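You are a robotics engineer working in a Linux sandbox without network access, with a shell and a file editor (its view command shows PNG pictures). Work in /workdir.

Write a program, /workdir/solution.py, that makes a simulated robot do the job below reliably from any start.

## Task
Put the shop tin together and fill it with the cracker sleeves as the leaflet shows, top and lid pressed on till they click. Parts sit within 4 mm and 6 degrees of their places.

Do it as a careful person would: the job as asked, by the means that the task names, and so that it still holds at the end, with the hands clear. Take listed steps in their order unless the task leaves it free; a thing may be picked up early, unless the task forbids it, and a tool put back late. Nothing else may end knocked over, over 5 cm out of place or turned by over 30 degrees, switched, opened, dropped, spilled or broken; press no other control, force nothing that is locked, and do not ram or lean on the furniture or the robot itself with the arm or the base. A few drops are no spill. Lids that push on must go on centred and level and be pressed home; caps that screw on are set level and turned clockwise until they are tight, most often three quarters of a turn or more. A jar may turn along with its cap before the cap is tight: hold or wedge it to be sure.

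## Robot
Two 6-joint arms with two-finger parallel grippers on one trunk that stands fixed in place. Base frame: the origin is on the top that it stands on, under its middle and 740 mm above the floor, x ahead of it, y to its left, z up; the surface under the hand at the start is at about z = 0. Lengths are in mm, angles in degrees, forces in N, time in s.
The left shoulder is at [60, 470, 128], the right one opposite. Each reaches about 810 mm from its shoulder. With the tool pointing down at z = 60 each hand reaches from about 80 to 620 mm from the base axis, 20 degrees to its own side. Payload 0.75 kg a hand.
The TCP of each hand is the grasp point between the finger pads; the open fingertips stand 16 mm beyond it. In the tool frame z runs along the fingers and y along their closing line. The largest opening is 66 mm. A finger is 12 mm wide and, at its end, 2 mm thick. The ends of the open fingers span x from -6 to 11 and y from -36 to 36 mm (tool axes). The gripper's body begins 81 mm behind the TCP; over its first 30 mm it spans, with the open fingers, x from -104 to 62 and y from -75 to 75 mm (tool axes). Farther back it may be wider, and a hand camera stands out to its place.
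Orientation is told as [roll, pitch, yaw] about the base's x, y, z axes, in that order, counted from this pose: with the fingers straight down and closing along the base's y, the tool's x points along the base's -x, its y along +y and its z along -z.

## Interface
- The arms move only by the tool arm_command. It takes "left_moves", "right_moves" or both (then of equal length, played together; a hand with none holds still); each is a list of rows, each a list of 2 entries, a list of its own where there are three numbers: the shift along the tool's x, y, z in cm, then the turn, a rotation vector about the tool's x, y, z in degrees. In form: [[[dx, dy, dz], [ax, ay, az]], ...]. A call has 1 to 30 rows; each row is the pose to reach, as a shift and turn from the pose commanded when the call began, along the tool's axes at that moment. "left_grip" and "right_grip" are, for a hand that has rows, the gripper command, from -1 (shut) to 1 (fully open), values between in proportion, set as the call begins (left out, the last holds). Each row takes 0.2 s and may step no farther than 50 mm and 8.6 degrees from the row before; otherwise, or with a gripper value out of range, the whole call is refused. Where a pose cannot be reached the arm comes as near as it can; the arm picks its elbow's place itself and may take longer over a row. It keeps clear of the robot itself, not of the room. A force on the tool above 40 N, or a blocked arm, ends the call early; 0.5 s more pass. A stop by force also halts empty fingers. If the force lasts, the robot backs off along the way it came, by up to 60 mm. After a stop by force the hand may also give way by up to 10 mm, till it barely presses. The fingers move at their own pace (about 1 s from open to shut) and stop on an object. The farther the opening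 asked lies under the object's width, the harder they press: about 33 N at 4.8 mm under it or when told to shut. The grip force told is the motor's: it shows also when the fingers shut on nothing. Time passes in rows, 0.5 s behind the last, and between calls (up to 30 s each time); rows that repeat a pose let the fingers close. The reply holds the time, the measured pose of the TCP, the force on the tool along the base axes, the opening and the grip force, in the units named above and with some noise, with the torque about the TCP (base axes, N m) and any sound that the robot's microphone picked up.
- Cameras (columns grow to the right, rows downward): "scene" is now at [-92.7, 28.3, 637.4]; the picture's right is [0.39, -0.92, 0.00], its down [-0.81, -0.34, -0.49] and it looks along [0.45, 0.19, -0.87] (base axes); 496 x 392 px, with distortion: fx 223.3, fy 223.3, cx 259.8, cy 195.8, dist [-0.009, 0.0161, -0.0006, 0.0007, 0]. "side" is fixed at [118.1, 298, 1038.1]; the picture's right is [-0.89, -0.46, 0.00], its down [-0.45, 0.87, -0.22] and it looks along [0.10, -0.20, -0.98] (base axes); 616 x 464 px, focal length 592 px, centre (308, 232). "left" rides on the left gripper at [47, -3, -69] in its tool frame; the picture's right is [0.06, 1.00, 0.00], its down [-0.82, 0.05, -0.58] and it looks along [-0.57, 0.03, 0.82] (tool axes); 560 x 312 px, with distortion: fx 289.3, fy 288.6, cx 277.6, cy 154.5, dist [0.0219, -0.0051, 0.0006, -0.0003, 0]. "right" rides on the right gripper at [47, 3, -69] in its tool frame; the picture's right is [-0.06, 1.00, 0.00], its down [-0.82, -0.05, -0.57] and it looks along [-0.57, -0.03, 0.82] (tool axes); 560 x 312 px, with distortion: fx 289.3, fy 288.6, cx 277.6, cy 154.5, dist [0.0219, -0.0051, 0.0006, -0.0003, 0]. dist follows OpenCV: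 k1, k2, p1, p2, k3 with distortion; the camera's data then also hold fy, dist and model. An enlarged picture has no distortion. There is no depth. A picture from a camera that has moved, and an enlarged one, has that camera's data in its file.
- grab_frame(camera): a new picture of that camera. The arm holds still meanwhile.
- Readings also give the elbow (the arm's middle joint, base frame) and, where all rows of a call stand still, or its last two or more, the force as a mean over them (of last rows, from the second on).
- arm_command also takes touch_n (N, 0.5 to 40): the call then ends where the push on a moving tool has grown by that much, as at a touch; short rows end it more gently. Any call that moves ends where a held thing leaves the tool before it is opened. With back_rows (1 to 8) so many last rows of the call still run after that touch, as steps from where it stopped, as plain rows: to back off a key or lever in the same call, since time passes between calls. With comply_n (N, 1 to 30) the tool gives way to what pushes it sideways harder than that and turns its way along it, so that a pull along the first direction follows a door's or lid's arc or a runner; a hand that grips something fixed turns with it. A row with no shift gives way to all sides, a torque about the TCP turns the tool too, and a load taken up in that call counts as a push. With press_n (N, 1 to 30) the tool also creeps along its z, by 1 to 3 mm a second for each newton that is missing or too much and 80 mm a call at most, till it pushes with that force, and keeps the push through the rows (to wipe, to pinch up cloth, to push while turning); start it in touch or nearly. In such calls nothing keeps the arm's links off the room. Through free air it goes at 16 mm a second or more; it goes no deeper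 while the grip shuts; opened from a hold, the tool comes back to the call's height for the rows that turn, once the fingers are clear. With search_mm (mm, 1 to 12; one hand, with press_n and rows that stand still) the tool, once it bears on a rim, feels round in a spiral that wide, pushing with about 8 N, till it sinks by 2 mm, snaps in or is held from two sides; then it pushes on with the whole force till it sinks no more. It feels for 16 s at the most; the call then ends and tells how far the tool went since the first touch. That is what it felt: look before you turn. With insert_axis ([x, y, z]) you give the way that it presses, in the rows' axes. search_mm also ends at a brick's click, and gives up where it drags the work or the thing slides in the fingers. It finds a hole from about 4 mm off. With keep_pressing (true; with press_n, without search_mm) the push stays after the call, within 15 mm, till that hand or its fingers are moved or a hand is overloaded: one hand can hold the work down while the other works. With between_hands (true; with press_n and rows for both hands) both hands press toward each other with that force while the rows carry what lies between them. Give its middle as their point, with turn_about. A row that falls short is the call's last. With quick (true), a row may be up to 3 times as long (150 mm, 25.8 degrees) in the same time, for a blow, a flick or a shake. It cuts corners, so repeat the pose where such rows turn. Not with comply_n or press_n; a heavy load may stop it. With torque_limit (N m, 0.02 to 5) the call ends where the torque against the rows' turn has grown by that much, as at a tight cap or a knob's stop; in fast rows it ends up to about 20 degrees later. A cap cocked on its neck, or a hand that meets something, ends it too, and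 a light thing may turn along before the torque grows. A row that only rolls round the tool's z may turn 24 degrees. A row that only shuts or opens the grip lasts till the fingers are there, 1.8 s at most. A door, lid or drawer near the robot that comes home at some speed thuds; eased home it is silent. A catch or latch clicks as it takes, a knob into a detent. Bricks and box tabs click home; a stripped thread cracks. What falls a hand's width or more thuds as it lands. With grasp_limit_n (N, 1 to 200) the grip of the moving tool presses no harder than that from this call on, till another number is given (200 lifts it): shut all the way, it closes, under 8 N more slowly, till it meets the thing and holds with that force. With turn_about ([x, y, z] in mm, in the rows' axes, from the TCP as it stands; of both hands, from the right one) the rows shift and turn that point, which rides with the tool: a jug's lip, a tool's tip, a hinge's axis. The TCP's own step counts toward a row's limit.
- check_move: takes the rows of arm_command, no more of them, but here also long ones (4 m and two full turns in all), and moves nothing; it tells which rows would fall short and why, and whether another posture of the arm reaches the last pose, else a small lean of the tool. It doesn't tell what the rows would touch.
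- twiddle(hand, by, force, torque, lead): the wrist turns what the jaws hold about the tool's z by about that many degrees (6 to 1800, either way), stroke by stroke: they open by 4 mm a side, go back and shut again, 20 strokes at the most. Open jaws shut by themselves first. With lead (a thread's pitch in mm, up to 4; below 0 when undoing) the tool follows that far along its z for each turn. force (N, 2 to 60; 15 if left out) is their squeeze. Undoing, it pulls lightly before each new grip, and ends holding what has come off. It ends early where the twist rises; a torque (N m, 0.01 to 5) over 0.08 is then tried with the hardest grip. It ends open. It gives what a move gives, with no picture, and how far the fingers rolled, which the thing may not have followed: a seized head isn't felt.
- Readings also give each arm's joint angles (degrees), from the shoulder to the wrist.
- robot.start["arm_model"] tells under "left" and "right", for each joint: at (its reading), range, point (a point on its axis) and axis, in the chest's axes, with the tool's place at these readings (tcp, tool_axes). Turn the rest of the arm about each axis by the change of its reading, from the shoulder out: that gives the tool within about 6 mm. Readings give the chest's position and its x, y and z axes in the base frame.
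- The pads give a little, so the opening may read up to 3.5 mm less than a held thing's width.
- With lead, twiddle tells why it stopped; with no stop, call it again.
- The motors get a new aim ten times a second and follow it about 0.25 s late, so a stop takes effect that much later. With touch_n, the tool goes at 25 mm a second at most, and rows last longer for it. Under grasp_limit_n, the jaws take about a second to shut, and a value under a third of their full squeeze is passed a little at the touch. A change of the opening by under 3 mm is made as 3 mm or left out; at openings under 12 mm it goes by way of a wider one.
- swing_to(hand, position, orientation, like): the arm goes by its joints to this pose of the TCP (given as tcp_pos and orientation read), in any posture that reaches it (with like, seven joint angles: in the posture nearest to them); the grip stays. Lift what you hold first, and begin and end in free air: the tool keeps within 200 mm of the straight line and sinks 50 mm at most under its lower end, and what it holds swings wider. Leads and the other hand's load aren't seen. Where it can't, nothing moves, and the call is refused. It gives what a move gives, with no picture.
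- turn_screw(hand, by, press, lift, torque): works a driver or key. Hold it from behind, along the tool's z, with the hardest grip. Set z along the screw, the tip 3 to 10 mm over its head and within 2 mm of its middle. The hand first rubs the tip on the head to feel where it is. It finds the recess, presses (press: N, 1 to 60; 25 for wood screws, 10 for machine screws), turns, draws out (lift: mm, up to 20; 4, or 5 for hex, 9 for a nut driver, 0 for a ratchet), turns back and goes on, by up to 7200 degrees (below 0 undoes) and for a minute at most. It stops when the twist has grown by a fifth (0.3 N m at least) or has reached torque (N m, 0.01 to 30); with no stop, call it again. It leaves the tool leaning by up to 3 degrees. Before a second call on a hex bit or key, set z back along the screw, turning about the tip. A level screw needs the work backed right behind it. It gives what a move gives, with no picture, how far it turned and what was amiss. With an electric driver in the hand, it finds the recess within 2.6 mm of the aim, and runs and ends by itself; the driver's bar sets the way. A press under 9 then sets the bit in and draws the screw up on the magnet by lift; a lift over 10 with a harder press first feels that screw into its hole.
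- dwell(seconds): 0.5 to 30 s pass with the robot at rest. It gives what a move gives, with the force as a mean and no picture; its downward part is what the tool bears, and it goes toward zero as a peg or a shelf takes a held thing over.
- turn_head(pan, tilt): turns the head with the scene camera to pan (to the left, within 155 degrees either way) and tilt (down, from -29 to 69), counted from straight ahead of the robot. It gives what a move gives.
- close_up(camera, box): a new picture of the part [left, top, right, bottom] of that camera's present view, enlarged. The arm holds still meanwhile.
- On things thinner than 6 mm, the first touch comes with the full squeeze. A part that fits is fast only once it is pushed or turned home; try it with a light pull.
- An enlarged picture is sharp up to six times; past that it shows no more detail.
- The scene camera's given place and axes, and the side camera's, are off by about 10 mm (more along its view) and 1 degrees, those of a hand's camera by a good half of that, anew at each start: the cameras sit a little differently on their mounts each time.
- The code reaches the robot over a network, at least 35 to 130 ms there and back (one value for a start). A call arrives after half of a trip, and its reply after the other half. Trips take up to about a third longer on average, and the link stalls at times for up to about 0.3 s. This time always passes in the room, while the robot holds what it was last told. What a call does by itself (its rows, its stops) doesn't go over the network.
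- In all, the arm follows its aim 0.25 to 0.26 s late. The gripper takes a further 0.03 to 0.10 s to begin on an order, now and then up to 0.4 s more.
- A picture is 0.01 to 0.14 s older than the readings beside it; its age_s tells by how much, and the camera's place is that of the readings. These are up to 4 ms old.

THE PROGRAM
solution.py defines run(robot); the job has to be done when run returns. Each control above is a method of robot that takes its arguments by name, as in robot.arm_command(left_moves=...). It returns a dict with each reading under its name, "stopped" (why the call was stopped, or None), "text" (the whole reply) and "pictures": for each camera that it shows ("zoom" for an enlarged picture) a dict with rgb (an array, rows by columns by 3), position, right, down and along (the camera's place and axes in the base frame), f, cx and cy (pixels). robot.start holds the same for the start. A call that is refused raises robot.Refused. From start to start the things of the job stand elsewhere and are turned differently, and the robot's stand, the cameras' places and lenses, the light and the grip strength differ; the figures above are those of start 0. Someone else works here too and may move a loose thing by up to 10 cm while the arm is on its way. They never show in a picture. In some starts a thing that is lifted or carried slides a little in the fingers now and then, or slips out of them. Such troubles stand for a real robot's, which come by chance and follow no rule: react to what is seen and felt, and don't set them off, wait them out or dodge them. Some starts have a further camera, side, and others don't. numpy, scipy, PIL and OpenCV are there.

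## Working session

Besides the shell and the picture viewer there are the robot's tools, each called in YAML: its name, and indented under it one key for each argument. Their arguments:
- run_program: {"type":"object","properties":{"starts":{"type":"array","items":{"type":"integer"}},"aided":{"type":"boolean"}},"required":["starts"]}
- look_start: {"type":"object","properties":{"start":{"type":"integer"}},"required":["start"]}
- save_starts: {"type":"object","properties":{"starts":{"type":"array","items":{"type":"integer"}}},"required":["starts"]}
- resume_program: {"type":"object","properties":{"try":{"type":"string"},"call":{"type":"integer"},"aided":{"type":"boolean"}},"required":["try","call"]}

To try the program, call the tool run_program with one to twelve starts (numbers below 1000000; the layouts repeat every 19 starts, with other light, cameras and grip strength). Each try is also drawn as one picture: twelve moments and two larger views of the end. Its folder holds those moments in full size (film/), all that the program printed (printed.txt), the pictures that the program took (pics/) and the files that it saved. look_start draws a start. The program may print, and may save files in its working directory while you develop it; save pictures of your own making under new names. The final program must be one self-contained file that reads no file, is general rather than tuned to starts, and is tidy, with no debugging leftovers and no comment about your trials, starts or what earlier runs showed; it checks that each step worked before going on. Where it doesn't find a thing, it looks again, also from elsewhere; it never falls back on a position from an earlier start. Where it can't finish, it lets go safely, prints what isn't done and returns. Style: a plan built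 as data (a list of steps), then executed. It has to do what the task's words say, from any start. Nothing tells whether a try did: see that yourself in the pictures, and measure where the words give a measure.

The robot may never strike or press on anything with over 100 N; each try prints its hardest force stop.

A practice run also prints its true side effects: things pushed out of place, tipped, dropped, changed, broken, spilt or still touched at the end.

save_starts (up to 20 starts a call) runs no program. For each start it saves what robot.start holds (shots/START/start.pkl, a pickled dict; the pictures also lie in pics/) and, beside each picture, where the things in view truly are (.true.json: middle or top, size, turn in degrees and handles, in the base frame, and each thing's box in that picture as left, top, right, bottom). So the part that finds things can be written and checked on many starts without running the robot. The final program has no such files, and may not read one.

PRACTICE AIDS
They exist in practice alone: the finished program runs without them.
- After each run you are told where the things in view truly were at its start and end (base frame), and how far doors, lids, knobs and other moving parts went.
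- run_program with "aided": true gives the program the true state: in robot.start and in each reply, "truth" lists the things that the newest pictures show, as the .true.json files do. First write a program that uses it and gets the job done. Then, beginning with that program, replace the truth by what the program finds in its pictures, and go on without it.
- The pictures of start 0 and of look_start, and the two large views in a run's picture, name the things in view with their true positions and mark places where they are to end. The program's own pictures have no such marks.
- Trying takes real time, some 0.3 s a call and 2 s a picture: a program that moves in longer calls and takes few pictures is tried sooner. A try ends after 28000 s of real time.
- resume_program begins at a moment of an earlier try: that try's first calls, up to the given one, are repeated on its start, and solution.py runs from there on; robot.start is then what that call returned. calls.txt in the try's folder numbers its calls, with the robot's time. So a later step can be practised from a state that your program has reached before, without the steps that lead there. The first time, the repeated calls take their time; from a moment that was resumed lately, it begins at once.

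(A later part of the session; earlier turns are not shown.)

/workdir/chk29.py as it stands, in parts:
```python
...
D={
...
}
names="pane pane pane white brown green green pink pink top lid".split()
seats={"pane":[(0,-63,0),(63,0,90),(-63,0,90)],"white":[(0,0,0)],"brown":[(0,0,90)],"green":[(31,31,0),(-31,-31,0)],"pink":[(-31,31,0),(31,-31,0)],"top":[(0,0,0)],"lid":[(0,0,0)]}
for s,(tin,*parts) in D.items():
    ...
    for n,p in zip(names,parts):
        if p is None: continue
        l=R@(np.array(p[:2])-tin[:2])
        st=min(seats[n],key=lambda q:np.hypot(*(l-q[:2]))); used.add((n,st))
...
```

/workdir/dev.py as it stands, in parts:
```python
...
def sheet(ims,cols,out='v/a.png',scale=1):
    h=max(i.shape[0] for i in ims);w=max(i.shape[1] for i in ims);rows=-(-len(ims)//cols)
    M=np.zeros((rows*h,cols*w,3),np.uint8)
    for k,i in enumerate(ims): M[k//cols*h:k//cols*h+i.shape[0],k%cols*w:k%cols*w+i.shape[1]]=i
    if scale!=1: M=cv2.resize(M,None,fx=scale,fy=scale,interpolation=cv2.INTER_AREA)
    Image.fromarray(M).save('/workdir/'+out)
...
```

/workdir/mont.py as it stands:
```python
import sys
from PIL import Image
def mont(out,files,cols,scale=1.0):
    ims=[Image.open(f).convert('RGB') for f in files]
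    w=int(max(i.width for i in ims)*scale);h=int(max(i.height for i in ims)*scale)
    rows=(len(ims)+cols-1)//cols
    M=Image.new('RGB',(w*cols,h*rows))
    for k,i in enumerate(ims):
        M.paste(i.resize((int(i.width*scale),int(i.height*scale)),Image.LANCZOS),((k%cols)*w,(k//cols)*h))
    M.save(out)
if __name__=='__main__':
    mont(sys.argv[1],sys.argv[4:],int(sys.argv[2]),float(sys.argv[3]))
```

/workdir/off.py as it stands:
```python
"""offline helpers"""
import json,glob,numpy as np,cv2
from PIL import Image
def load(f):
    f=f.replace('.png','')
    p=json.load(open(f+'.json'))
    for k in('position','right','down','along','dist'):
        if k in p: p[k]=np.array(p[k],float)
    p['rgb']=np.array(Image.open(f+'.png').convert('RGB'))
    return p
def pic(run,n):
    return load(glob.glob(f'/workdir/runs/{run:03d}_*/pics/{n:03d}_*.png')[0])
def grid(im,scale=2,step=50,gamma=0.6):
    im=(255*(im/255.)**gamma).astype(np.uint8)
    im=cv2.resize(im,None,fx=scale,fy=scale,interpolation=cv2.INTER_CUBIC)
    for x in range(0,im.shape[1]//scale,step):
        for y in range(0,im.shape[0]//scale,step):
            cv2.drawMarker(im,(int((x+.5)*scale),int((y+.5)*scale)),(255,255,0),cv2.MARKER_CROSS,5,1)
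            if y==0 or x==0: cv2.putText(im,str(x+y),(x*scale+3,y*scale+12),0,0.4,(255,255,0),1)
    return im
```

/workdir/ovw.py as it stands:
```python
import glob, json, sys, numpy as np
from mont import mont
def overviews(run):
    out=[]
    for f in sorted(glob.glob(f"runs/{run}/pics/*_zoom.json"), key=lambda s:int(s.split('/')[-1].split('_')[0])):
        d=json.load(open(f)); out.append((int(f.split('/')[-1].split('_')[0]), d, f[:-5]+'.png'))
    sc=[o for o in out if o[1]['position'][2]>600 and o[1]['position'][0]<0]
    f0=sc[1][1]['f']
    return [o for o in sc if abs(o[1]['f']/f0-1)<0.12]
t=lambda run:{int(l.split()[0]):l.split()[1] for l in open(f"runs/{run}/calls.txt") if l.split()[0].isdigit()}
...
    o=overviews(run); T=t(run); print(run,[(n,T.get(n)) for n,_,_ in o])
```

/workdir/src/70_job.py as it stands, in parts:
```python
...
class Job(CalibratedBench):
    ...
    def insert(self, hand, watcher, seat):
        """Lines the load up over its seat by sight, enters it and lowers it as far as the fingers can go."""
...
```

run_program:
  starts: [5020,5021,5022,5023,5024,5025,5026,5027,5028,5029]

```text
start 5020: the program ran to its end; ended at 1271 s after 873 calls; force stops 0; side effects: none; picture: runs/029_start5020/film.png
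truly, at the start (base frame, mm): blue shop tin middle [230.0, 38.0, 58.0], turned -86.0 degrees; clear pane middle [225.0, 188.0, 74.0], turned -71.0 degrees; clear pane middle [268.0, 203.0, 74.0], turned -71.0 degrees; clear pane middle [310.0, 218.0, 74.0], turned -71.0 degrees; white divider middle [351.0, 232.0, 62.0], turned -71.0 degrees; brown divider middle [393.0, 246.0, 62.0], turned -71.0 degrees; green cracker sleeve middle [559.0, -209.0, 63.0], turned -149.0 degrees; green cracker sleeve middle [447.0, 56.0, 63.0], turned -6.0 degrees; pink cracker sleeve middle [353.0, -25.0, 63.0], turned 69.0 degrees; pink cracker sleeve middle [441.0, -30.0, 63.0], turned 103.0 degrees; blue tin top middle [339.0, -156.0, 26.0], turned -91.0 degrees; red tin lid middle [288.0, 402.0, 20.0], turned 25.0 degrees; slotted block middle [308.0, 217.0, 17.0], turned -71.0 degrees; small green cracker middle [356.0, -335.0, 14.0], turned -20.0 degrees; small green cracker middle [271.0, -335.0, 14.0], turned -90.0 degrees; small green cracker middle [441.0, -335.0, 14.0], turned 50.0 degrees
truly, at the end (base frame, mm): blue shop tin middle [231.0, 38.0, 58.0], turned -86.0 degrees; clear pane middle [168.0, 34.0, 66.0], turned -86.0 degrees; clear pane middle [236.0, -25.0, 66.0], turned 4.0 degrees; clear pane middle [226.0, 100.0, 66.0], turned 4.0 degrees; white divider middle [230.0, 38.0, 54.0], turned -86.0 degrees; brown divider middle [231.0, 38.0, 54.0], turned 4.0 degrees; green cracker sleeve middle [264.0, 10.0, 67.0], turned -102.0 degrees; green cracker sleeve middle [197.0, 66.0, 67.0], turned -5.0 degrees; pink cracker sleeve middle [202.0, 4.0, 67.0], turned 73.0 degrees; pink cracker sleeve middle [259.0, 72.0, 67.0], turned 121.0 degrees; blue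 tin top middle [231.0, 38.0, 131.0], turned -86.0 degrees; red tin lid middle [231.0, 38.0, 163.0], turned -16.0 degrees; bamboo post middle [228.0, -558.0, 69.0], turned -90.0 degrees; small yellow cracker middle [271.0, -421.0, 14.0], turned -60.0 degrees; small green cracker middle [271.0, -335.0, 14.0], turned -90.0 degrees; small yellow cracker middle [356.0, -421.0, 14.0], turned 10.0 degrees
The tin is put together, filled and closed.

start 5021: the program ran to its end; ended at 1246 s after 817 calls; force stops 0; side effects: none; picture: runs/029_start5021/film.png
truly, at the start (base frame, mm): blue shop tin middle [220.0, -40.0, 58.0], turned -91.0 degrees; clear pane middle [114.0, 117.0, 74.0], turned -93.0 degrees; clear pane middle [159.0, 115.0, 74.0], turned -93.0 degrees; clear pane middle [204.0, 113.0, 74.0], turned -93.0 degrees; white divider middle [247.0, 111.0, 62.0], turned -93.0 degrees; brown divider middle [292.0, 109.0, 62.0], turned -93.0 degrees; green cracker sleeve middle [402.0, -41.0, 63.0], turned -68.0 degrees; green cracker sleeve middle [382.0, -121.0, 63.0], turned 11.0 degrees; pink cracker sleeve middle [353.0, -262.0, 63.0], turned 12.0 degrees; pink cracker sleeve middle [552.0, -297.0, 63.0], turned -33.0 degrees; blue tin top middle [160.0, -237.0, 26.0], turned 21.0 degrees; red tin lid middle [86.0, 286.0, 20.0], turned 115.0 degrees; small green cracker middle [306.0, -385.0, 14.0], turned -20.0 degrees; slotted block middle [202.0, 113.0, 17.0], turned -93.0 degrees; small green cracker middle [391.0, -385.0, 14.0], turned 50.0 degrees; tin leaflet middle [582.0, 98.0, 133.0], turned -87.0 degrees
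truly, at the end (base frame, mm): blue shop tin middle [220.0, -39.0, 58.0], turned -91.0 degrees; clear pane middle [157.0, -39.0, 66.0], turned -91.0 degrees; clear pane middle [219.0, -102.0, 66.0], turned 180.0 degrees; clear pane middle [220.0, 23.0, 66.0], turned -1.0 degrees; white divider middle [220.0, -40.0, 54.0], turned -91.0 degrees; brown divider middle [220.0, -40.0, 54.0], turned 0.0 degrees; green cracker sleeve middle [189.0, -8.0, 67.0], turned -69.0 degrees; green cracker sleeve middle [250.0, -70.0, 67.0], turned 25.0 degrees; pink cracker sleeve middle [250.0, -8.0, 67.0], turned 42.0 degrees; pink cracker sleeve middle [187.0, -70.0, 67.0], turned -3.0 degrees; blue tin top middle [220.0, -39.0, 131.0], turned 0.0 degrees; red tin lid middle [220.0, -39.0, 163.0], turned 115.0 degrees; small yellow cracker middle [221.0, -471.0, 14.0], turned -60.0 degrees; small green cracker middle [221.0, -385.0, 14.0], turned -90.0 degrees; small yellow cracker middle [306.0, -471.0, 14.0], turned 10.0 degrees; bamboo post middle [178.0, -608.0, 69.0], turned -90.0 degrees
The tin is put together, filled and closed.

start 5022: the program ran to its end; ended at 1335 s after 897 calls; force stops 0; side effects: none; picture: runs/029_start5022/film.png
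truly, at the start (base frame, mm): blue shop tin middle [285.0, -51.0, 58.0], turned -88.0 degrees; clear pane middle [207.0, 148.0, 74.0], turned -97.0 degrees; clear pane middle [252.0, 143.0, 74.0], turned -97.0 degrees; clear pane middle [297.0, 137.0, 74.0], turned -97.0 degrees; white divider middle [339.0, 131.0, 62.0], turned -97.0 degrees; brown divider middle [384.0, 125.0, 62.0], turned -97.0 degrees; green cracker sleeve middle [429.0, -177.0, 63.0], turned -100.0 degrees; green cracker sleeve middle [466.0, -299.0, 63.0], turned 107.0 degrees; pink cracker sleeve middle [383.0, -267.0, 63.0], turned -118.0 degrees; pink cracker sleeve middle [447.0, 15.0, 63.0], turned -21.0 degrees; blue tin top middle [202.0, -241.0, 26.0], turned -101.0 degrees; red tin lid middle [310.0, 310.0, 20.0], turned -21.0 degrees; slotted block middle [294.0, 137.0, 17.0], turned -97.0 degrees; tin leaflet middle [593.0, 43.0, 133.0], turned -90.0 degrees; small green cracker middle [306.0, -385.0, 14.0], turned -20.0 degrees; small green cracker middle [391.0, -385.0, 14.0], turned 50.0 degrees
truly, at the end (base frame, mm): blue shop tin middle [285.0, -49.0, 58.0], turned -88.0 degrees; clear pane middle [222.0, -51.0, 66.0], turned -89.0 degrees; clear pane middle [287.0, -112.0, 66.0], turned -178.0 degrees; clear pane middle [284.0, 13.0, 66.0], turned 2.0 degrees; white divider middle [285.0, -51.0, 54.0], turned -88.0 degrees; brown divider middle [285.0, -51.0, 54.0], turned -178.0 degrees; green cracker sleeve middle [317.0, -78.0, 67.0], turned -59.0 degrees; green cracker sleeve middle [253.0, -19.0, 67.0], turned 139.0 degrees; pink cracker sleeve middle [316.0, -19.0, 67.0], turned -85.0 degrees; pink cracker sleeve middle [255.0, -82.0, 67.0], turned -19.0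 degrees; blue tin top middle [285.0, -49.0, 131.0], turned -88.0 degrees; red tin lid middle [285.0, -49.0, 163.0], turned -79.0 degrees; small yellow cracker middle [221.0, -471.0, 14.0], turned -60.0 degrees; small green cracker middle [221.0, -385.0, 14.0], turned -90.0 degrees; small yellow cracker middle [306.0, -471.0, 14.0], turned 10.0 degrees; bamboo post middle [178.0, -608.0, 69.0], turned -90.0 degrees
While trying to put a green sleeve in at the back right: the right arm was stopped: stopped in row 7 (right hand): the held thing left the tool; the commanded pose is now the measured one.
The tin is put together, filled and closed.

start 5023: the program ran to its end; ended at 1226 s after 825 calls; force stops 0; side effects: none; picture: runs/029_start5023/film.png
truly, at the start (base frame, mm): blue shop tin middle [276.0, 23.0, 58.0], turned 161.0 degrees; clear pane middle [259.0, 252.0, 74.0], turned -102.0 degrees; clear pane middle [303.0, 243.0, 74.0], turned -102.0 degrees; clear pane middle [347.0, 233.0, 74.0], turned -102.0 degrees; white divider middle [389.0, 225.0, 62.0], turned -102.0 degrees; brown divider middle [433.0, 215.0, 62.0], turned -102.0 degrees; green cracker sleeve middle [425.0, -204.0, 63.0], turned -19.0 degrees; green cracker sleeve middle [465.0, -95.0, 63.0], turned -93.0 degrees; pink cracker sleeve middle [551.0, -334.0, 63.0], turned 149.0 degrees; pink cracker sleeve middle [453.0, 73.0, 63.0], turned 166.0 degrees; blue tin top middle [223.0, -173.0, 26.0], turned -163.0 degrees; red tin lid middle [146.0, 220.0, 20.0], turned 169.0 degrees; slotted block middle [345.0, 234.0, 17.0], turned -102.0 degrees; small green cracker middle [271.0, -335.0, 14.0], turned -90.0 degrees; tin leaflet middle [625.0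, -4.0, 133.0], turned -94.0 degrees; small green cracker middle [356.0, -335.0, 14.0], turned -20.0 degrees
truly, at the end (base frame, mm): blue shop tin middle [276.0, 23.0, 58.0], turned 162.0 degrees; clear pane middle [295.0, 83.0, 66.0], turned -18.0 degrees; clear pane middle [216.0, 42.0, 66.0], turned -108.0 degrees; clear pane middle [335.0, 3.0, 66.0], turned 71.0 degrees; white divider middle [276.0, 22.0, 54.0], turned -18.0 degrees; brown divider middle [276.0, 21.0, 54.0], turned -109.0 degrees; green cracker sleeve middle [236.0, 4.0, 67.0], turned 82.0 degrees; green cracker sleeve middle [316.0, 43.0, 67.0], turned -87.0 degrees; pink cracker sleeve middle [295.0, -16.0, 67.0], turned 143.0 degrees; pink cracker sleeve middle [257.0, 63.0, 67.0], turned 148.0 degrees; blue tin top middle [276.0, 23.0, 131.0], turned 162.0 degrees; red tin lid middle [276.0, 23.0, 163.0], turned 179.0 degrees; bamboo post middle [228.0, -558.0, 69.0], turned -90.0 degrees; small yellow cracker middle [271.0, -421.0, 14.0], turned -60.0 degrees; small green cracker middle [271.0, -335.0, 14.0], turned -90.0 degrees; small yellow cracker middle [356.0, -421.0, 14.0], turned 10.0 degrees
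The tin is put together, filled and closed.

start 5024: the program ran to its end; ended at 1267 s after 854 calls; force stops 0; side effects: none; picture: runs/029_start5024/film.png
truly, at the start (base frame, mm): blue shop tin middle [336.0, 4.0, 58.0], turned -98.0 degrees; clear pane middle [267.0, 169.0, 74.0], turned -92.0 degrees; clear pane middle [312.0, 167.0, 74.0], turned -92.0 degrees; clear pane middle [357.0, 165.0, 74.0], turned -92.0 degrees; white divider middle [400.0, 163.0, 62.0], turned -92.0 degrees; brown divider middle [445.0, 161.0, 62.0], turned -92.0 degrees; green cracker sleeve middle [150.0, 7.0, 63.0], turned -52.0 degrees; green cracker sleeve middle [389.0, -228.0, 63.0], turned -137.0 degrees; pink cracker sleeve middle [453.0, -147.0, 63.0], turned 175.0 degrees; pink cracker sleeve middle [587.0, -203.0, 63.0], turned 147.0 degrees; blue tin top middle [248.0, -185.0, 26.0], turned -77.0 degrees; red tin lid middle [391.0, 324.0, 20.0], turned 129.0 degrees; slotted block middle [355.0, 165.0, 17.0], turned -92.0 degrees; small green cracker middle [356.0, -335.0, 14.0], turned -20.0 degrees; small green cracker middle [271.0, -335.0, 14.0], turned -90.0 degrees; small green cracker middle [441.0, -335.0, 14.0], turned 50.0 degrees
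truly, at the end (base frame, mm): blue shop tin middle [337.0, 5.0, 58.0], turned -98.0 degrees; clear pane middle [275.0, 14.0, 66.0], turned -98.0 degrees; clear pane middle [328.0, -57.0, 66.0], turned 172.0 degrees; clear pane middle [346.0, 67.0, 66.0], turned -8.0 degrees; white divider middle [337.0, 6.0, 54.0], turned -98.0 degrees; brown divider middle [336.0, 7.0, 54.0], turned -8.0 degrees; green cracker sleeve middle [363.0, -29.0, 67.0], turned -15.0 degrees; green cracker sleeve middle [311.0, 41.0, 67.0], turned -117.0 degrees; pink cracker sleeve middle [302.0, -20.0, 67.0], turned -178.0 degrees; pink cracker sleeve middle [372.0, 33.0, 67.0], turned -146.0 degrees; blue tin top middle [337.0, 5.0, 131.0], turned -98.0 degrees; red tin lid middle [337.0, 5.0, 163.0], turned 92.0 degrees; bamboo post middle [228.0, -558.0, 69.0], turned -90.0 degrees; small yellow cracker middle [271.0, -421.0, 14.0], turned -60.0 degrees; small green cracker middle [271.0, -335.0, 14.0], turned -90.0 degrees; small yellow cracker middle [356.0, -421.0, 14.0], turned 10.0 degrees
The tin is put together, filled and closed.

start 5025: the program ran to its end; ended at 1273 s after 829 calls; force stops 0; side effects: none; picture: runs/029_start5025/film.png
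truly, at the start (base frame, mm): blue shop tin middle [262.0, 21.0, 58.0], turned -84.0 degrees; clear pane middle [209.0, 216.0, 74.0], turned -102.0 degrees; clear pane middle [253.0, 207.0, 74.0], turned -102.0 degrees; clear pane middle [297.0, 198.0, 74.0], turned -102.0 degrees; white divider middle [339.0, 189.0, 62.0], turned -102.0 degrees; brown divider middle [383.0, 180.0, 62.0], turned -102.0 degrees; green cracker sleeve middle [365.0, -182.0, 63.0], turned -71.0 degrees; green cracker sleeve middle [601.0, -198.0, 63.0], turned 175.0 degrees; pink cracker sleeve middle [451.0, -220.0, 63.0], turned -175.0 degrees; pink cracker sleeve middle [437.0, -99.0, 63.0], turned -8.0 degrees; blue tin top middle [126.0, -173.0, 26.0], turned -23.0 degrees; red tin lid middle [299.0, 405.0, 20.0], turned 35.0 degrees; slotted block middle [295.0, 198.0, 17.0], turned -102.0 degrees; tin leaflet middle [615.0, 178.0, 133.0], turned -91.0 degrees; small green cracker middle [271.0, -335.0, 14.0], turned -90.0 degrees; small green cracker middle [356.0, -335.0, 14.0], turned -20.0 degrees
truly, at the end (base frame, mm): blue shop tin middle [262.0, 20.0, 58.0], turned -84.0 degrees; clear pane middle [200.0, 12.0, 66.0], turned -84.0 degrees; clear pane middle [254.0, 82.0, 66.0], turned 6.0 degrees; clear pane middle [269.0, -42.0, 66.0], turned 7.0 degrees; white divider middle [262.0, 20.0, 54.0], turned -84.0 degrees; brown divider middle [261.0, 20.0, 54.0], turned 6.0 degrees; green cracker sleeve middle [297.0, -8.0, 67.0], turned -49.0 degrees; green cracker sleeve middle [228.0, 46.0, 67.0], turned -148.0 degrees; pink cracker sleeve middle [235.0, -15.0, 67.0], turned -153.0 degrees; pink cracker sleeve middle [291.0, 53.0, 67.0], turned 14.0 degrees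; blue tin top middle [262.0, 20.0, 131.0], turned 6.0 degrees; red tin lid middle [262.0, 20.0, 163.0], turned -18.0 degrees; bamboo post middle [228.0, -558.0, 69.0], turned -90.0 degrees; small yellow cracker middle [271.0, -421.0, 14.0], turned -60.0 degrees; small green cracker middle [271.0, -335.0, 14.0], turned -90.0 degrees; small yellow cracker middle [356.0, -421.0, 14.0], turned 10.0 degrees
The tin is put together, filled and closed.

start 5026: the program ran to its end; ended at 1394 s after 918 calls; force stops 0; side effects: none; picture: runs/029_start5026/film.png
truly, at the start (base frame, mm): blue shop tin middle [285.0, -4.0, 58.0], turned -82.0 degrees; clear pane middle [194.0, 203.0, 74.0], turned -101.0 degrees; clear pane middle [238.0, 194.0, 74.0], turned -101.0 degrees; clear pane middle [282.0, 186.0, 74.0], turned -101.0 degrees; white divider middle [324.0, 178.0, 62.0], turned -101.0 degrees; brown divider middle [368.0, 169.0, 62.0], turned -101.0 degrees; green cracker sleeve middle [375.0, -178.0, 63.0], turned -153.0 degrees; green cracker sleeve middle [428.0, 47.0, 63.0], turned -60.0 degrees; pink cracker sleeve middle [450.0, -55.0, 63.0], turned 132.0 degrees; pink cracker sleeve middle [536.0, -297.0, 63.0], turned 154.0 degrees; blue tin top middle [211.0, -206.0, 26.0], turned -88.0 degrees; red tin lid middle [397.0, 380.0, 20.0], turned -121.0 degrees; slotted block middle [280.0, 186.0, 17.0], turned -101.0 degrees; small green cracker middle [271.0, -335.0, 14.0], turned -90.0 degrees; small green cracker middle [356.0, -335.0, 14.0], turned -20.0 degrees; tin leaflet middle [632.0, 91.0, 133.0], turned -91.0 degrees
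truly, at the end (base frame, mm): blue shop tin middle [286.0, -3.0, 58.0], turned -82.0 degrees; clear pane middle [224.0, -11.0, 66.0], turned -82.0 degrees; clear pane middle [295.0, -65.0, 66.0], turned -172.0 degrees; clear pane middle [277.0, 59.0, 66.0], turned 8.0 degrees; white divider middle [285.0, -5.0, 54.0], turned -82.0 degrees; brown divider middle [284.0, -4.0, 54.0], turned -172.0 degrees; green cracker sleeve middle [321.0, -28.0, 67.0], turned -130.0 degrees; green cracker sleeve middle [250.0, 23.0, 67.0], turned -51.0 degrees; pink cracker sleeve middle [313.0, 32.0, 67.0], turned 156.0 degrees; pink cracker sleeve middle [259.0, -38.0, 67.0], turned -164.0 degrees; blue tin top middle [286.0, -3.0, 131.0], turned -82.0 degrees; red tin lid middle [286.0, -3.0, 163.0], turned -170.0 degrees; bamboo post middle [228.0, -558.0, 69.0], turned -90.0 degrees; small yellow cracker middle [271.0, -421.0, 14.0], turned -60.0 degrees; small green cracker middle [271.0, -335.0, 14.0], turned -90.0 degrees; small yellow cracker middle [356.0, -421.0, 14.0], turned 10.0 degrees
While trying to put the top on and press it till it clicks: the top is not where it was.
The tin is put together, filled and closed.

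start 5027: the program ran to its end; ended at 1263 s after 835 calls; force stops 0; side effects: none; picture: runs/029_start5027/film.png
truly, at the start (base frame, mm): blue shop tin middle [177.0, 21.0, 58.0], turned 5.0 degrees; clear pane middle [226.0, 196.0, 74.0], turned -97.0 degrees; clear pane middle [271.0, 191.0, 74.0], turned -97.0 degrees; clear pane middle [316.0, 186.0, 74.0], turned -97.0 degrees; white divider middle [358.0, 181.0, 62.0], turned -97.0 degrees; brown divider middle [403.0, 176.0, 62.0], turned -97.0 degrees; green cracker sleeve middle [399.0, -2.0, 63.0], turned 66.0 degrees; green cracker sleeve middle [482.0, 101.0, 63.0], turned 153.0 degrees; pink cracker sleeve middle [443.0, -201.0, 63.0], turned -73.0 degrees; pink cracker sleeve middle [561.0, -224.0, 63.0], turned 72.0 degrees; blue tin top middle [273.0, -181.0, 26.0], turned 150.0 degrees; red tin lid middle [249.0, 328.0, 20.0], turned 166.0 degrees; slotted block middle [314.0, 186.0, 17.0], turned -97.0 degrees; small green cracker middle [271.0, -335.0, 14.0], turned -90.0 degrees; small green cracker middle [356.0, -335.0, 14.0], turned -20.0 degrees; small green cracker middle [441.0, -335.0, 14.0], turned 50.0 degrees
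truly, at the end (base frame, mm): blue shop tin middle [177.0, 22.0, 58.0], turned 5.0 degrees; clear pane middle [183.0, -41.0, 66.0], turned -175.0 degrees; clear pane middle [239.0, 27.0, 66.0], turned -85.0 degrees; clear pane middle [115.0, 16.0, 66.0], turned -85.0 degrees; white divider middle [178.0, 22.0, 54.0], turned 5.0 degrees; brown divider middle [179.0, 21.0, 54.0], turned -85.0 degrees; green cracker sleeve middle [149.0, -12.0, 67.0], turned 65.0 degrees; green cracker sleeve middle [205.0, 55.0, 67.0], turned 162.0 degrees; pink cracker sleeve middle [144.0, 49.0, 67.0], turned -68.0 degrees; pink cracker sleeve middle [211.0, -8.0, 67.0], turned -163.0 degrees; blue tin top middle [177.0, 22.0, 131.0], turned -175.0 degrees; red tin lid middle [177.0, 22.0, 163.0], turned 127.0 degrees; bamboo post middle [228.0, -558.0, 69.0], turned -90.0 degrees; small yellow cracker middle [271.0, -421.0, 14.0], turned -60.0 degrees; small green cracker middle [271.0, -335.0, 14.0], turned -90.0 degrees; small yellow cracker middle [356.0, -421.0, 14.0], turned 10.0 degrees
The tin is put together, filled and closed.

start 5028: the program ran to its end; ended at 1247 s after 862 calls; force stops 0; side effects: none; picture: runs/029_start5028/film.png
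truly, at the start (base frame, mm): blue shop tin middle [235.0, 21.0, 58.0], turned 87.0 degrees; clear pane middle [243.0, 185.0, 74.0], turned -90.0 degrees; clear pane middle [288.0, 185.0, 74.0], turned -90.0 degrees; clear pane middle [333.0, 185.0, 74.0], turned -90.0 degrees; white divider middle [376.0, 185.0, 62.0], turned -90.0 degrees; brown divider middle [421.0, 185.0, 62.0], turned -90.0 degrees; green cracker sleeve middle [411.0, -43.0, 63.0], turned -114.0 degrees; green cracker sleeve middle [409.0, 59.0, 63.0], turned 18.0 degrees; pink cracker sleeve middle [412.0, -169.0, 63.0], turned -175.0 degrees; pink cracker sleeve middle [602.0, -212.0, 63.0], turned -107.0 degrees; blue tin top middle [268.0, -181.0, 26.0], turned -175.0 degrees; red tin lid middle [125.0, 247.0, 20.0], turned 94.0 degrees; slotted block middle [331.0, 185.0, 17.0], turned -90.0 degrees; small green cracker middle [356.0, -335.0, 14.0], turned -20.0 degrees; small green cracker middle [271.0, -335.0, 14.0], turned -90.0 degrees; small green cracker middle [441.0, -335.0, 14.0], turned 50.0 degrees
truly, at the end (base frame, mm): blue shop tin middle [236.0, 20.0, 58.0], turned 87.0 degrees; clear pane middle [299.0, 16.0, 66.0], turned -93.0 degrees; clear pane middle [239.0, 83.0, 66.0], turned -3.0 degrees; clear pane middle [233.0, -43.0, 66.0], turned -3.0 degrees; white divider middle [236.0, 18.0, 54.0], turned -93.0 degrees; brown divider middle [237.0, 19.0, 54.0], turned -3.0 degrees; green cracker sleeve middle [265.0, -12.0, 67.0], turned -27.0 degrees; green cracker sleeve middle [207.0, 52.0, 67.0], turned 0.0 degrees; pink cracker sleeve middle [203.0, -9.0, 67.0], turned -88.0 degrees; pink cracker sleeve middle [269.0, 49.0, 67.0], turned -80.0 degrees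; blue tin top middle [236.0, 20.0, 131.0], turned 177.0 degrees; red tin lid middle [236.0, 20.0, 163.0], turned 90.0 degrees; bamboo post middle [228.0, -558.0, 69.0], turned -90.0 degrees; small yellow cracker middle [271.0, -421.0, 14.0], turned -60.0 degrees; small green cracker middle [271.0, -335.0, 14.0], turned -90.0 degrees; small yellow cracker middle [356.0, -421.0, 14.0], turned 10.0 degrees
The tin is put together, filled and closed.

start 5029: the program ran to its end; ended at 1262 s after 858 calls; force stops 0; side effects: none; picture: runs/029_start5029/film.png
truly, at the start (base frame, mm): blue shop tin middle [330.0, 4.0, 58.0], turned 85.0 degrees; clear pane middle [220.0, 173.0, 74.0], turned -87.0 degrees; clear pane middle [265.0, 175.0, 74.0], turned -87.0 degrees; clear pane middle [310.0, 178.0, 74.0], turned -87.0 degrees; white divider middle [353.0, 180.0, 62.0], turned -87.0 degrees; brown divider middle [398.0, 183.0, 62.0], turned -87.0 degrees; green cracker sleeve middle [478.0, -1.0, 63.0], turned 54.0 degrees; green cracker sleeve middle [486.0, -122.0, 63.0], turned 92.0 degrees; pink cracker sleeve middle [363.0, -189.0, 63.0], turned -79.0 degrees; pink cracker sleeve middle [475.0, -204.0, 63.0], turned 174.0 degrees; blue tin top middle [130.0, -167.0, 26.0], turned -167.0 degrees; red tin lid middle [212.0, 339.0, 20.0], turned -145.0 degrees; slotted block middle [308.0, 178.0, 17.0], turned -87.0 degrees; small green cracker middle [356.0, -335.0, 14.0], turned -20.0 degrees; small green cracker middle [271.0, -335.0, 14.0], turned -90.0 degrees; small green cracker middle [441.0, -335.0, 14.0], turned 50.0 degrees
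truly, at the end (base frame, mm): blue shop tin middle [330.0, 5.0, 58.0], turned 85.0 degrees; clear pane middle [392.0, -1.0, 66.0], turned -95.0 degrees; clear pane middle [325.0, -58.0, 66.0], turned -5.0 degrees; white divider middle [331.0, 5.0, 54.0], turned -95.0 degrees; brown divider middle [330.0, 5.0, 54.0], turned -5.0 degrees; green cracker sleeve middle [360.0, -28.0, 67.0], turned 51.0 degrees; green cracker sleeve middle [302.0, 39.0, 67.0], turned 116.0 degrees; pink cracker sleeve middle [363.0, 33.0, 67.0], turned -101.0 degrees; pink cracker sleeve middle [295.0, -24.0, 67.0], turned -146.0 degrees; blue tin top middle [330.0, 5.0, 131.0], turned 175.0 degrees; red tin lid middle [330.0, 5.0, 163.0], turned -163.0 degrees; bamboo post middle [228.0, -558.0, 69.0], turned -90.0 degrees; small yellow cracker middle [271.0, -421.0, 14.0], turned -60.0 degrees; small green cracker middle [271.0, -335.0, 14.0], turned -90.0 degrees; small yellow cracker middle [356.0, -421.0, 14.0], turned 10.0 degrees; cracker board middle [356.0, -378.0, 4.0], turned -90.0 degrees
The tin is put together, filled and closed.
```

```bash
cd /workdir && cmp solution.py final_029.py && cmp solution.py runs/029_start5029/solution.py && echo "solution.py is the tested clean file" && python - <<'E'
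import re
s=open('chk26.py').read()
new='''D={
5020:[(231,38,-86),(168,34,-86),(236,-25,4),(226,100,4),(230,38,-86),(231,38,4),(264,10),(197,66),(202,4),(259,72),(231,38,-86),(231,38)],
5021:[(220,-39,-91),(157,-39,-91),(219,-102,180),(220,23,-1),(220,-40,-91),(220,-40,0),(189,-8),(250,-70),(250,-8),(187,-70),(220,-39,0),(220,-39)],
5022:[(285,-49,-88),(222,-51,-89),(287,-112,-178),(284,13,2),(285,-51,-88),(285,-51,-178),(317,-78),(253,-19),(316,-19),(255,-82),(285,-49,-88),(285,-49)],
5023:[(276,23,162),(295,83,-18),(216,42,-108),(335,3,71),(276,22,-18),(276,21,-109),(236,4),(316,43),(295,-16),(257,63),(276,23,162),(276,23)],
5024:[(337,5,-98),(275,14,-98),(328,-57,172),(346,67,-8),(337,6,-98),(336,7,-8),(363,-29),(311,41),(302,-20),(372,33),(337,5,-98),(337,5)],
5025:[(262,20,-84),(200,12,-84),(254,82,6),(269,-42,7),(262,20,-84),(261,20,6),(297,-8),(228,46),(235,-15),(291,53),(262,20,6),(262,20)],
5026:[(286,-3,-82),(224,-11,-82),(295,-65,-172),(277,59,8),(285,-5,-82),(284,-4,-172),(321,-28),(250,23),(313,32),(259,-38),(286,-3,-82),(286,-3)],
5027:[(177,22,5),(183,-41,-175),(239,27,-85),(115,16,-85),(178,22,5),(179,21,-85),(149,-12),(205,55),(144,49),(211,-8),(177,22,-175),(177,22)],
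5028:[(236,20,87),(299,16,-93),(239,83,-3),(233,-43,-3),(236,18,-93),(237,19,-3),(265,-12),(207,52),(203,-9),(269,49),(236,20,177),(236,20)],
5029:[(330,5,85),(392,-1,-95),(325,-58,-5),None,(331,5,-95),(330,5,-5),(360,-28),(302,39),(363,33),(295,-24),(330,5,175),(330,5)],
}
'''
s=re.sub(r'D=\{.*?\n\}\n',lambda m:new,s,flags=re.S).replace("        l=R@","        if p is None: continue\n        l=R@")
open('chk29.py','w').write(s)
E
python chk29.py
sed -i 's/for run in (.*/for run in sys.argv[1:]:/; s/^def overviews/def overviews/' ovw.py && python ovw.py 029_start5022 029_start5026 029_start5029
python - <<'E'
import glob, json
out=[]
for f in sorted(glob.glob("/workdir/runs/029_start5029/pics/*_zoom.json"), key=lambda s:int(s.split('/')[-1].split('_')[0])):
    n=int(f.split('/')[-1].split('_')[0]); d=json.load(open(f)); p=d['position']
    if n>150 and not(p[2]>600 and p[0]<0) and p[1]>120: out.append(f"{n}({p[0]:.0f},{p[1]:.0f},{p[2]:.0f})")
print(*out)
E
```

```text
solution.py is the tested clean file
5020 11 seats [0.4 0.6 1.  1.  0.  0.8 1.2 0.9 1.2 0.  0. ] max mm 1.2 max deg 0.0
5021 11 seats [1.1 0.1 1.5 1.  1.  0.8 0.7 1.6 1.6 0.  0. ] max mm 1.6 max deg 1.0
5022 11 seats [0.2 0.2 1.5 2.  2.  0.9 0.1 2.3 0.9 0.  0. ] max mm 2.3 max deg 1.0
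5023 11 seats [0.5 0.5 1.1 1.  2.  1.3 0.9 0.9 1.3 0.  0. ] max mm 2.0 max deg 1.0
5024 11 seats [0.5 0.5 0.5 1.  2.2 1.1 1.1 1.4 1.6 0.  0. ] max mm 2.2 max deg 0.0
5025 11 seats [1.6 1.6 0.8 0.  1.  1.  1.6 1.1 1.8 0.  0. ] max mm 1.8 max deg 1.0
5026 11 seats [0.9 0.5 0.5 2.2 2.2 1.4 1.1 0.6 0.6 0.  0. ] max mm 2.2 max deg 0.0
5027 11 seats [0.6 0.9 0.9 1.  2.2 0.5 0.6 1.3 1.9 0.  0. ] max mm 2.2 max deg 0.0
5028 11 seats [0.7 0.3 0.3 2.  1.4 0.7 0.7 0.5 0.5 0.  0. ] max mm 2.0 max deg 0.0
5029 10 seats [0.9 0.5 1.  0.  1.9 0.5 0.6 1.6 0.  0. ] max mm 1.9 max deg 0.0
029_start5022 [(9, '12.7'), (10, '13.6'), (16, '23.4'), (76, '168.2'), (96, '199.7'), (173, '308.8'), (245, '411.1'), (318, '511.1'), (384, '607.6'), (462, '709.7'), (537, '815.1'), (615, '935.2'), (643, '961.1'), (716, '1063.2'), (798, '1186.8'), (874, '1294.5')]
029_start5026 [(10, '13.9'), (17, '24.4'), (79, '175.6'), (99, '207.0'), (169, '305.4'), (245, '413.8'), (318, '512.9'), (385, '612.3'), (458, '714.3'), (536, '836.7'), (624, '965.4'), (707, '1088.9'), (781, '1186.0'), (801, '1209.5'), (900, '1361.6')]
029_start5029 [(10, '13.2'), (17, '22.8'), (86, '188.8'), (107, '223.9'), (183, '321.3'), (244, '419.3'), (317, '516.7'), (392, '616.9'), (460, '707.6'), (525, '797.5'), (591, '886.3'), (659, '981.2'), (749, '1098.9'), (839, '1230.6')]
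187(258,227,267) 192(259,228,232) 250(302,247,255) 255(304,221,231) 321(346,279,231) 328(346,274,195) 401(387,288,229) 406(388,283,194) 483(242,188,375) 485(242,188,375) 491(242,188,376) 493(242,187,376) 501(242,187,376) 503(242,187,376) 523(243,186,376) 549(326,205,382) 551(326,205,383) 556(326,205,383) 558(326,205,383) 568(327,205,383) 570(327,204,383) 589(328,204,382) 616(219,213,400) 618(219,213,400) 624(220,212,400) 626(220,212,401) 635(220,212,401) 637(220,212,401) 657(220,211,400) 771(255,247,272) 773(254,247,272) 780(254,247,270) 782(254,247,270) 801(254,247,269) 803(254,247,269) 814(254,246,269) 845(142,382,161) 852(150,377,127)
```

```bash
cd /workdir && cat > t_5029.py <<'E'
from dev import *
run="runs/029_start5029/pics/"
ns=sorted(int(f.split('/')[-1].split('_')[0]) for f in glob.glob(run+"*_zoom.png"))
near=[n for n in ns if n>=845]
print(near)
ims=[]
for n in (107,392,771,801,814,near[-3]):
    p=load(f"{run}{n:03d}_zoom.png"); im=(255*np.clip(p['rgb']/200.,0,1)**.7).astype(np.uint8)
    ims.append(cv2.resize(im,None,fx=560/im.shape[1],fy=560/im.shape[1],interpolation=cv2.INTER_CUBIC))
sheet(ims,3)
E
python t_5029.py; python - <<'E'
import sys; sys.path.insert(0,'/workdir')
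from mont import mont
p=lambda r,n:f"/workdir/runs/029_start{r}/pics/{n:03d}_zoom.png"
mont("/workdir/v/b.png",[p(5022,615),p(5022,643),p(5026,781),p(5026,801)],4,0.72)
E
```

```text
[845, 846, 852, 853, 864, 865, 866, 867, 872, 873, 874, 876, 881, 882, 883, 884, 893, 894, 900, 901, 915]
```

View /workdir/v/a.png

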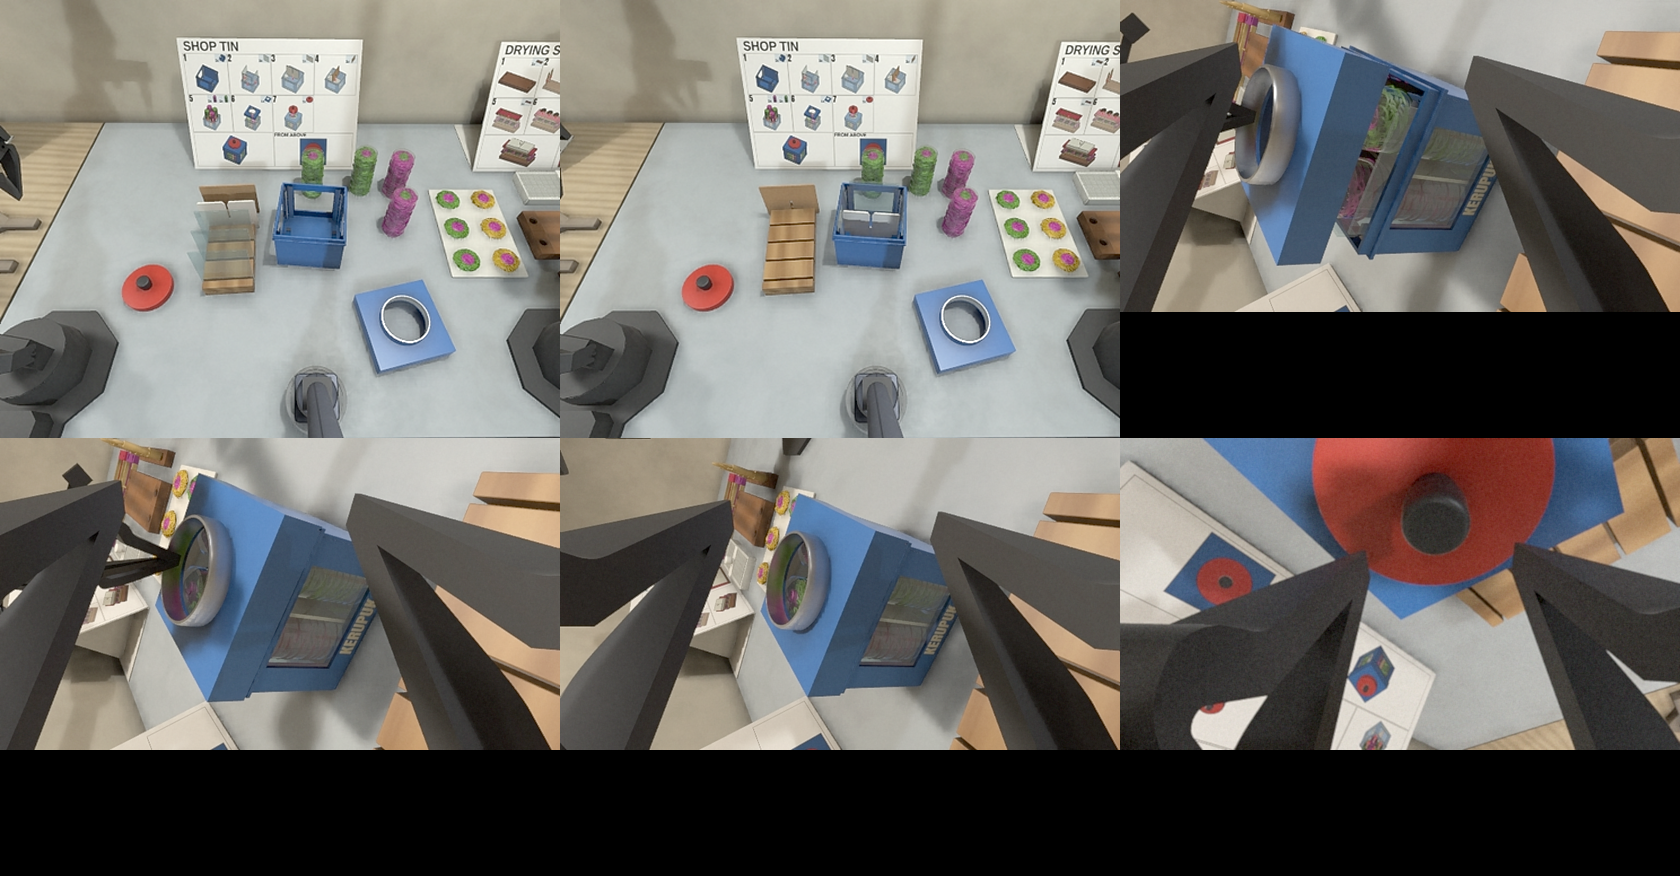

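View /workdir/v/b.png

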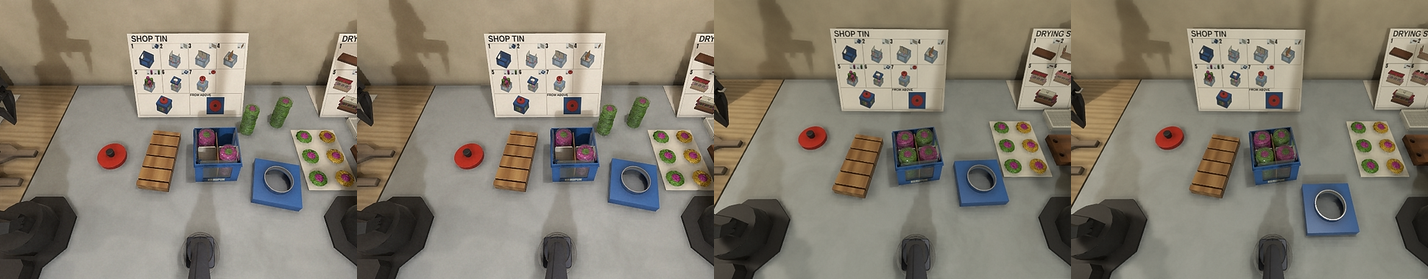

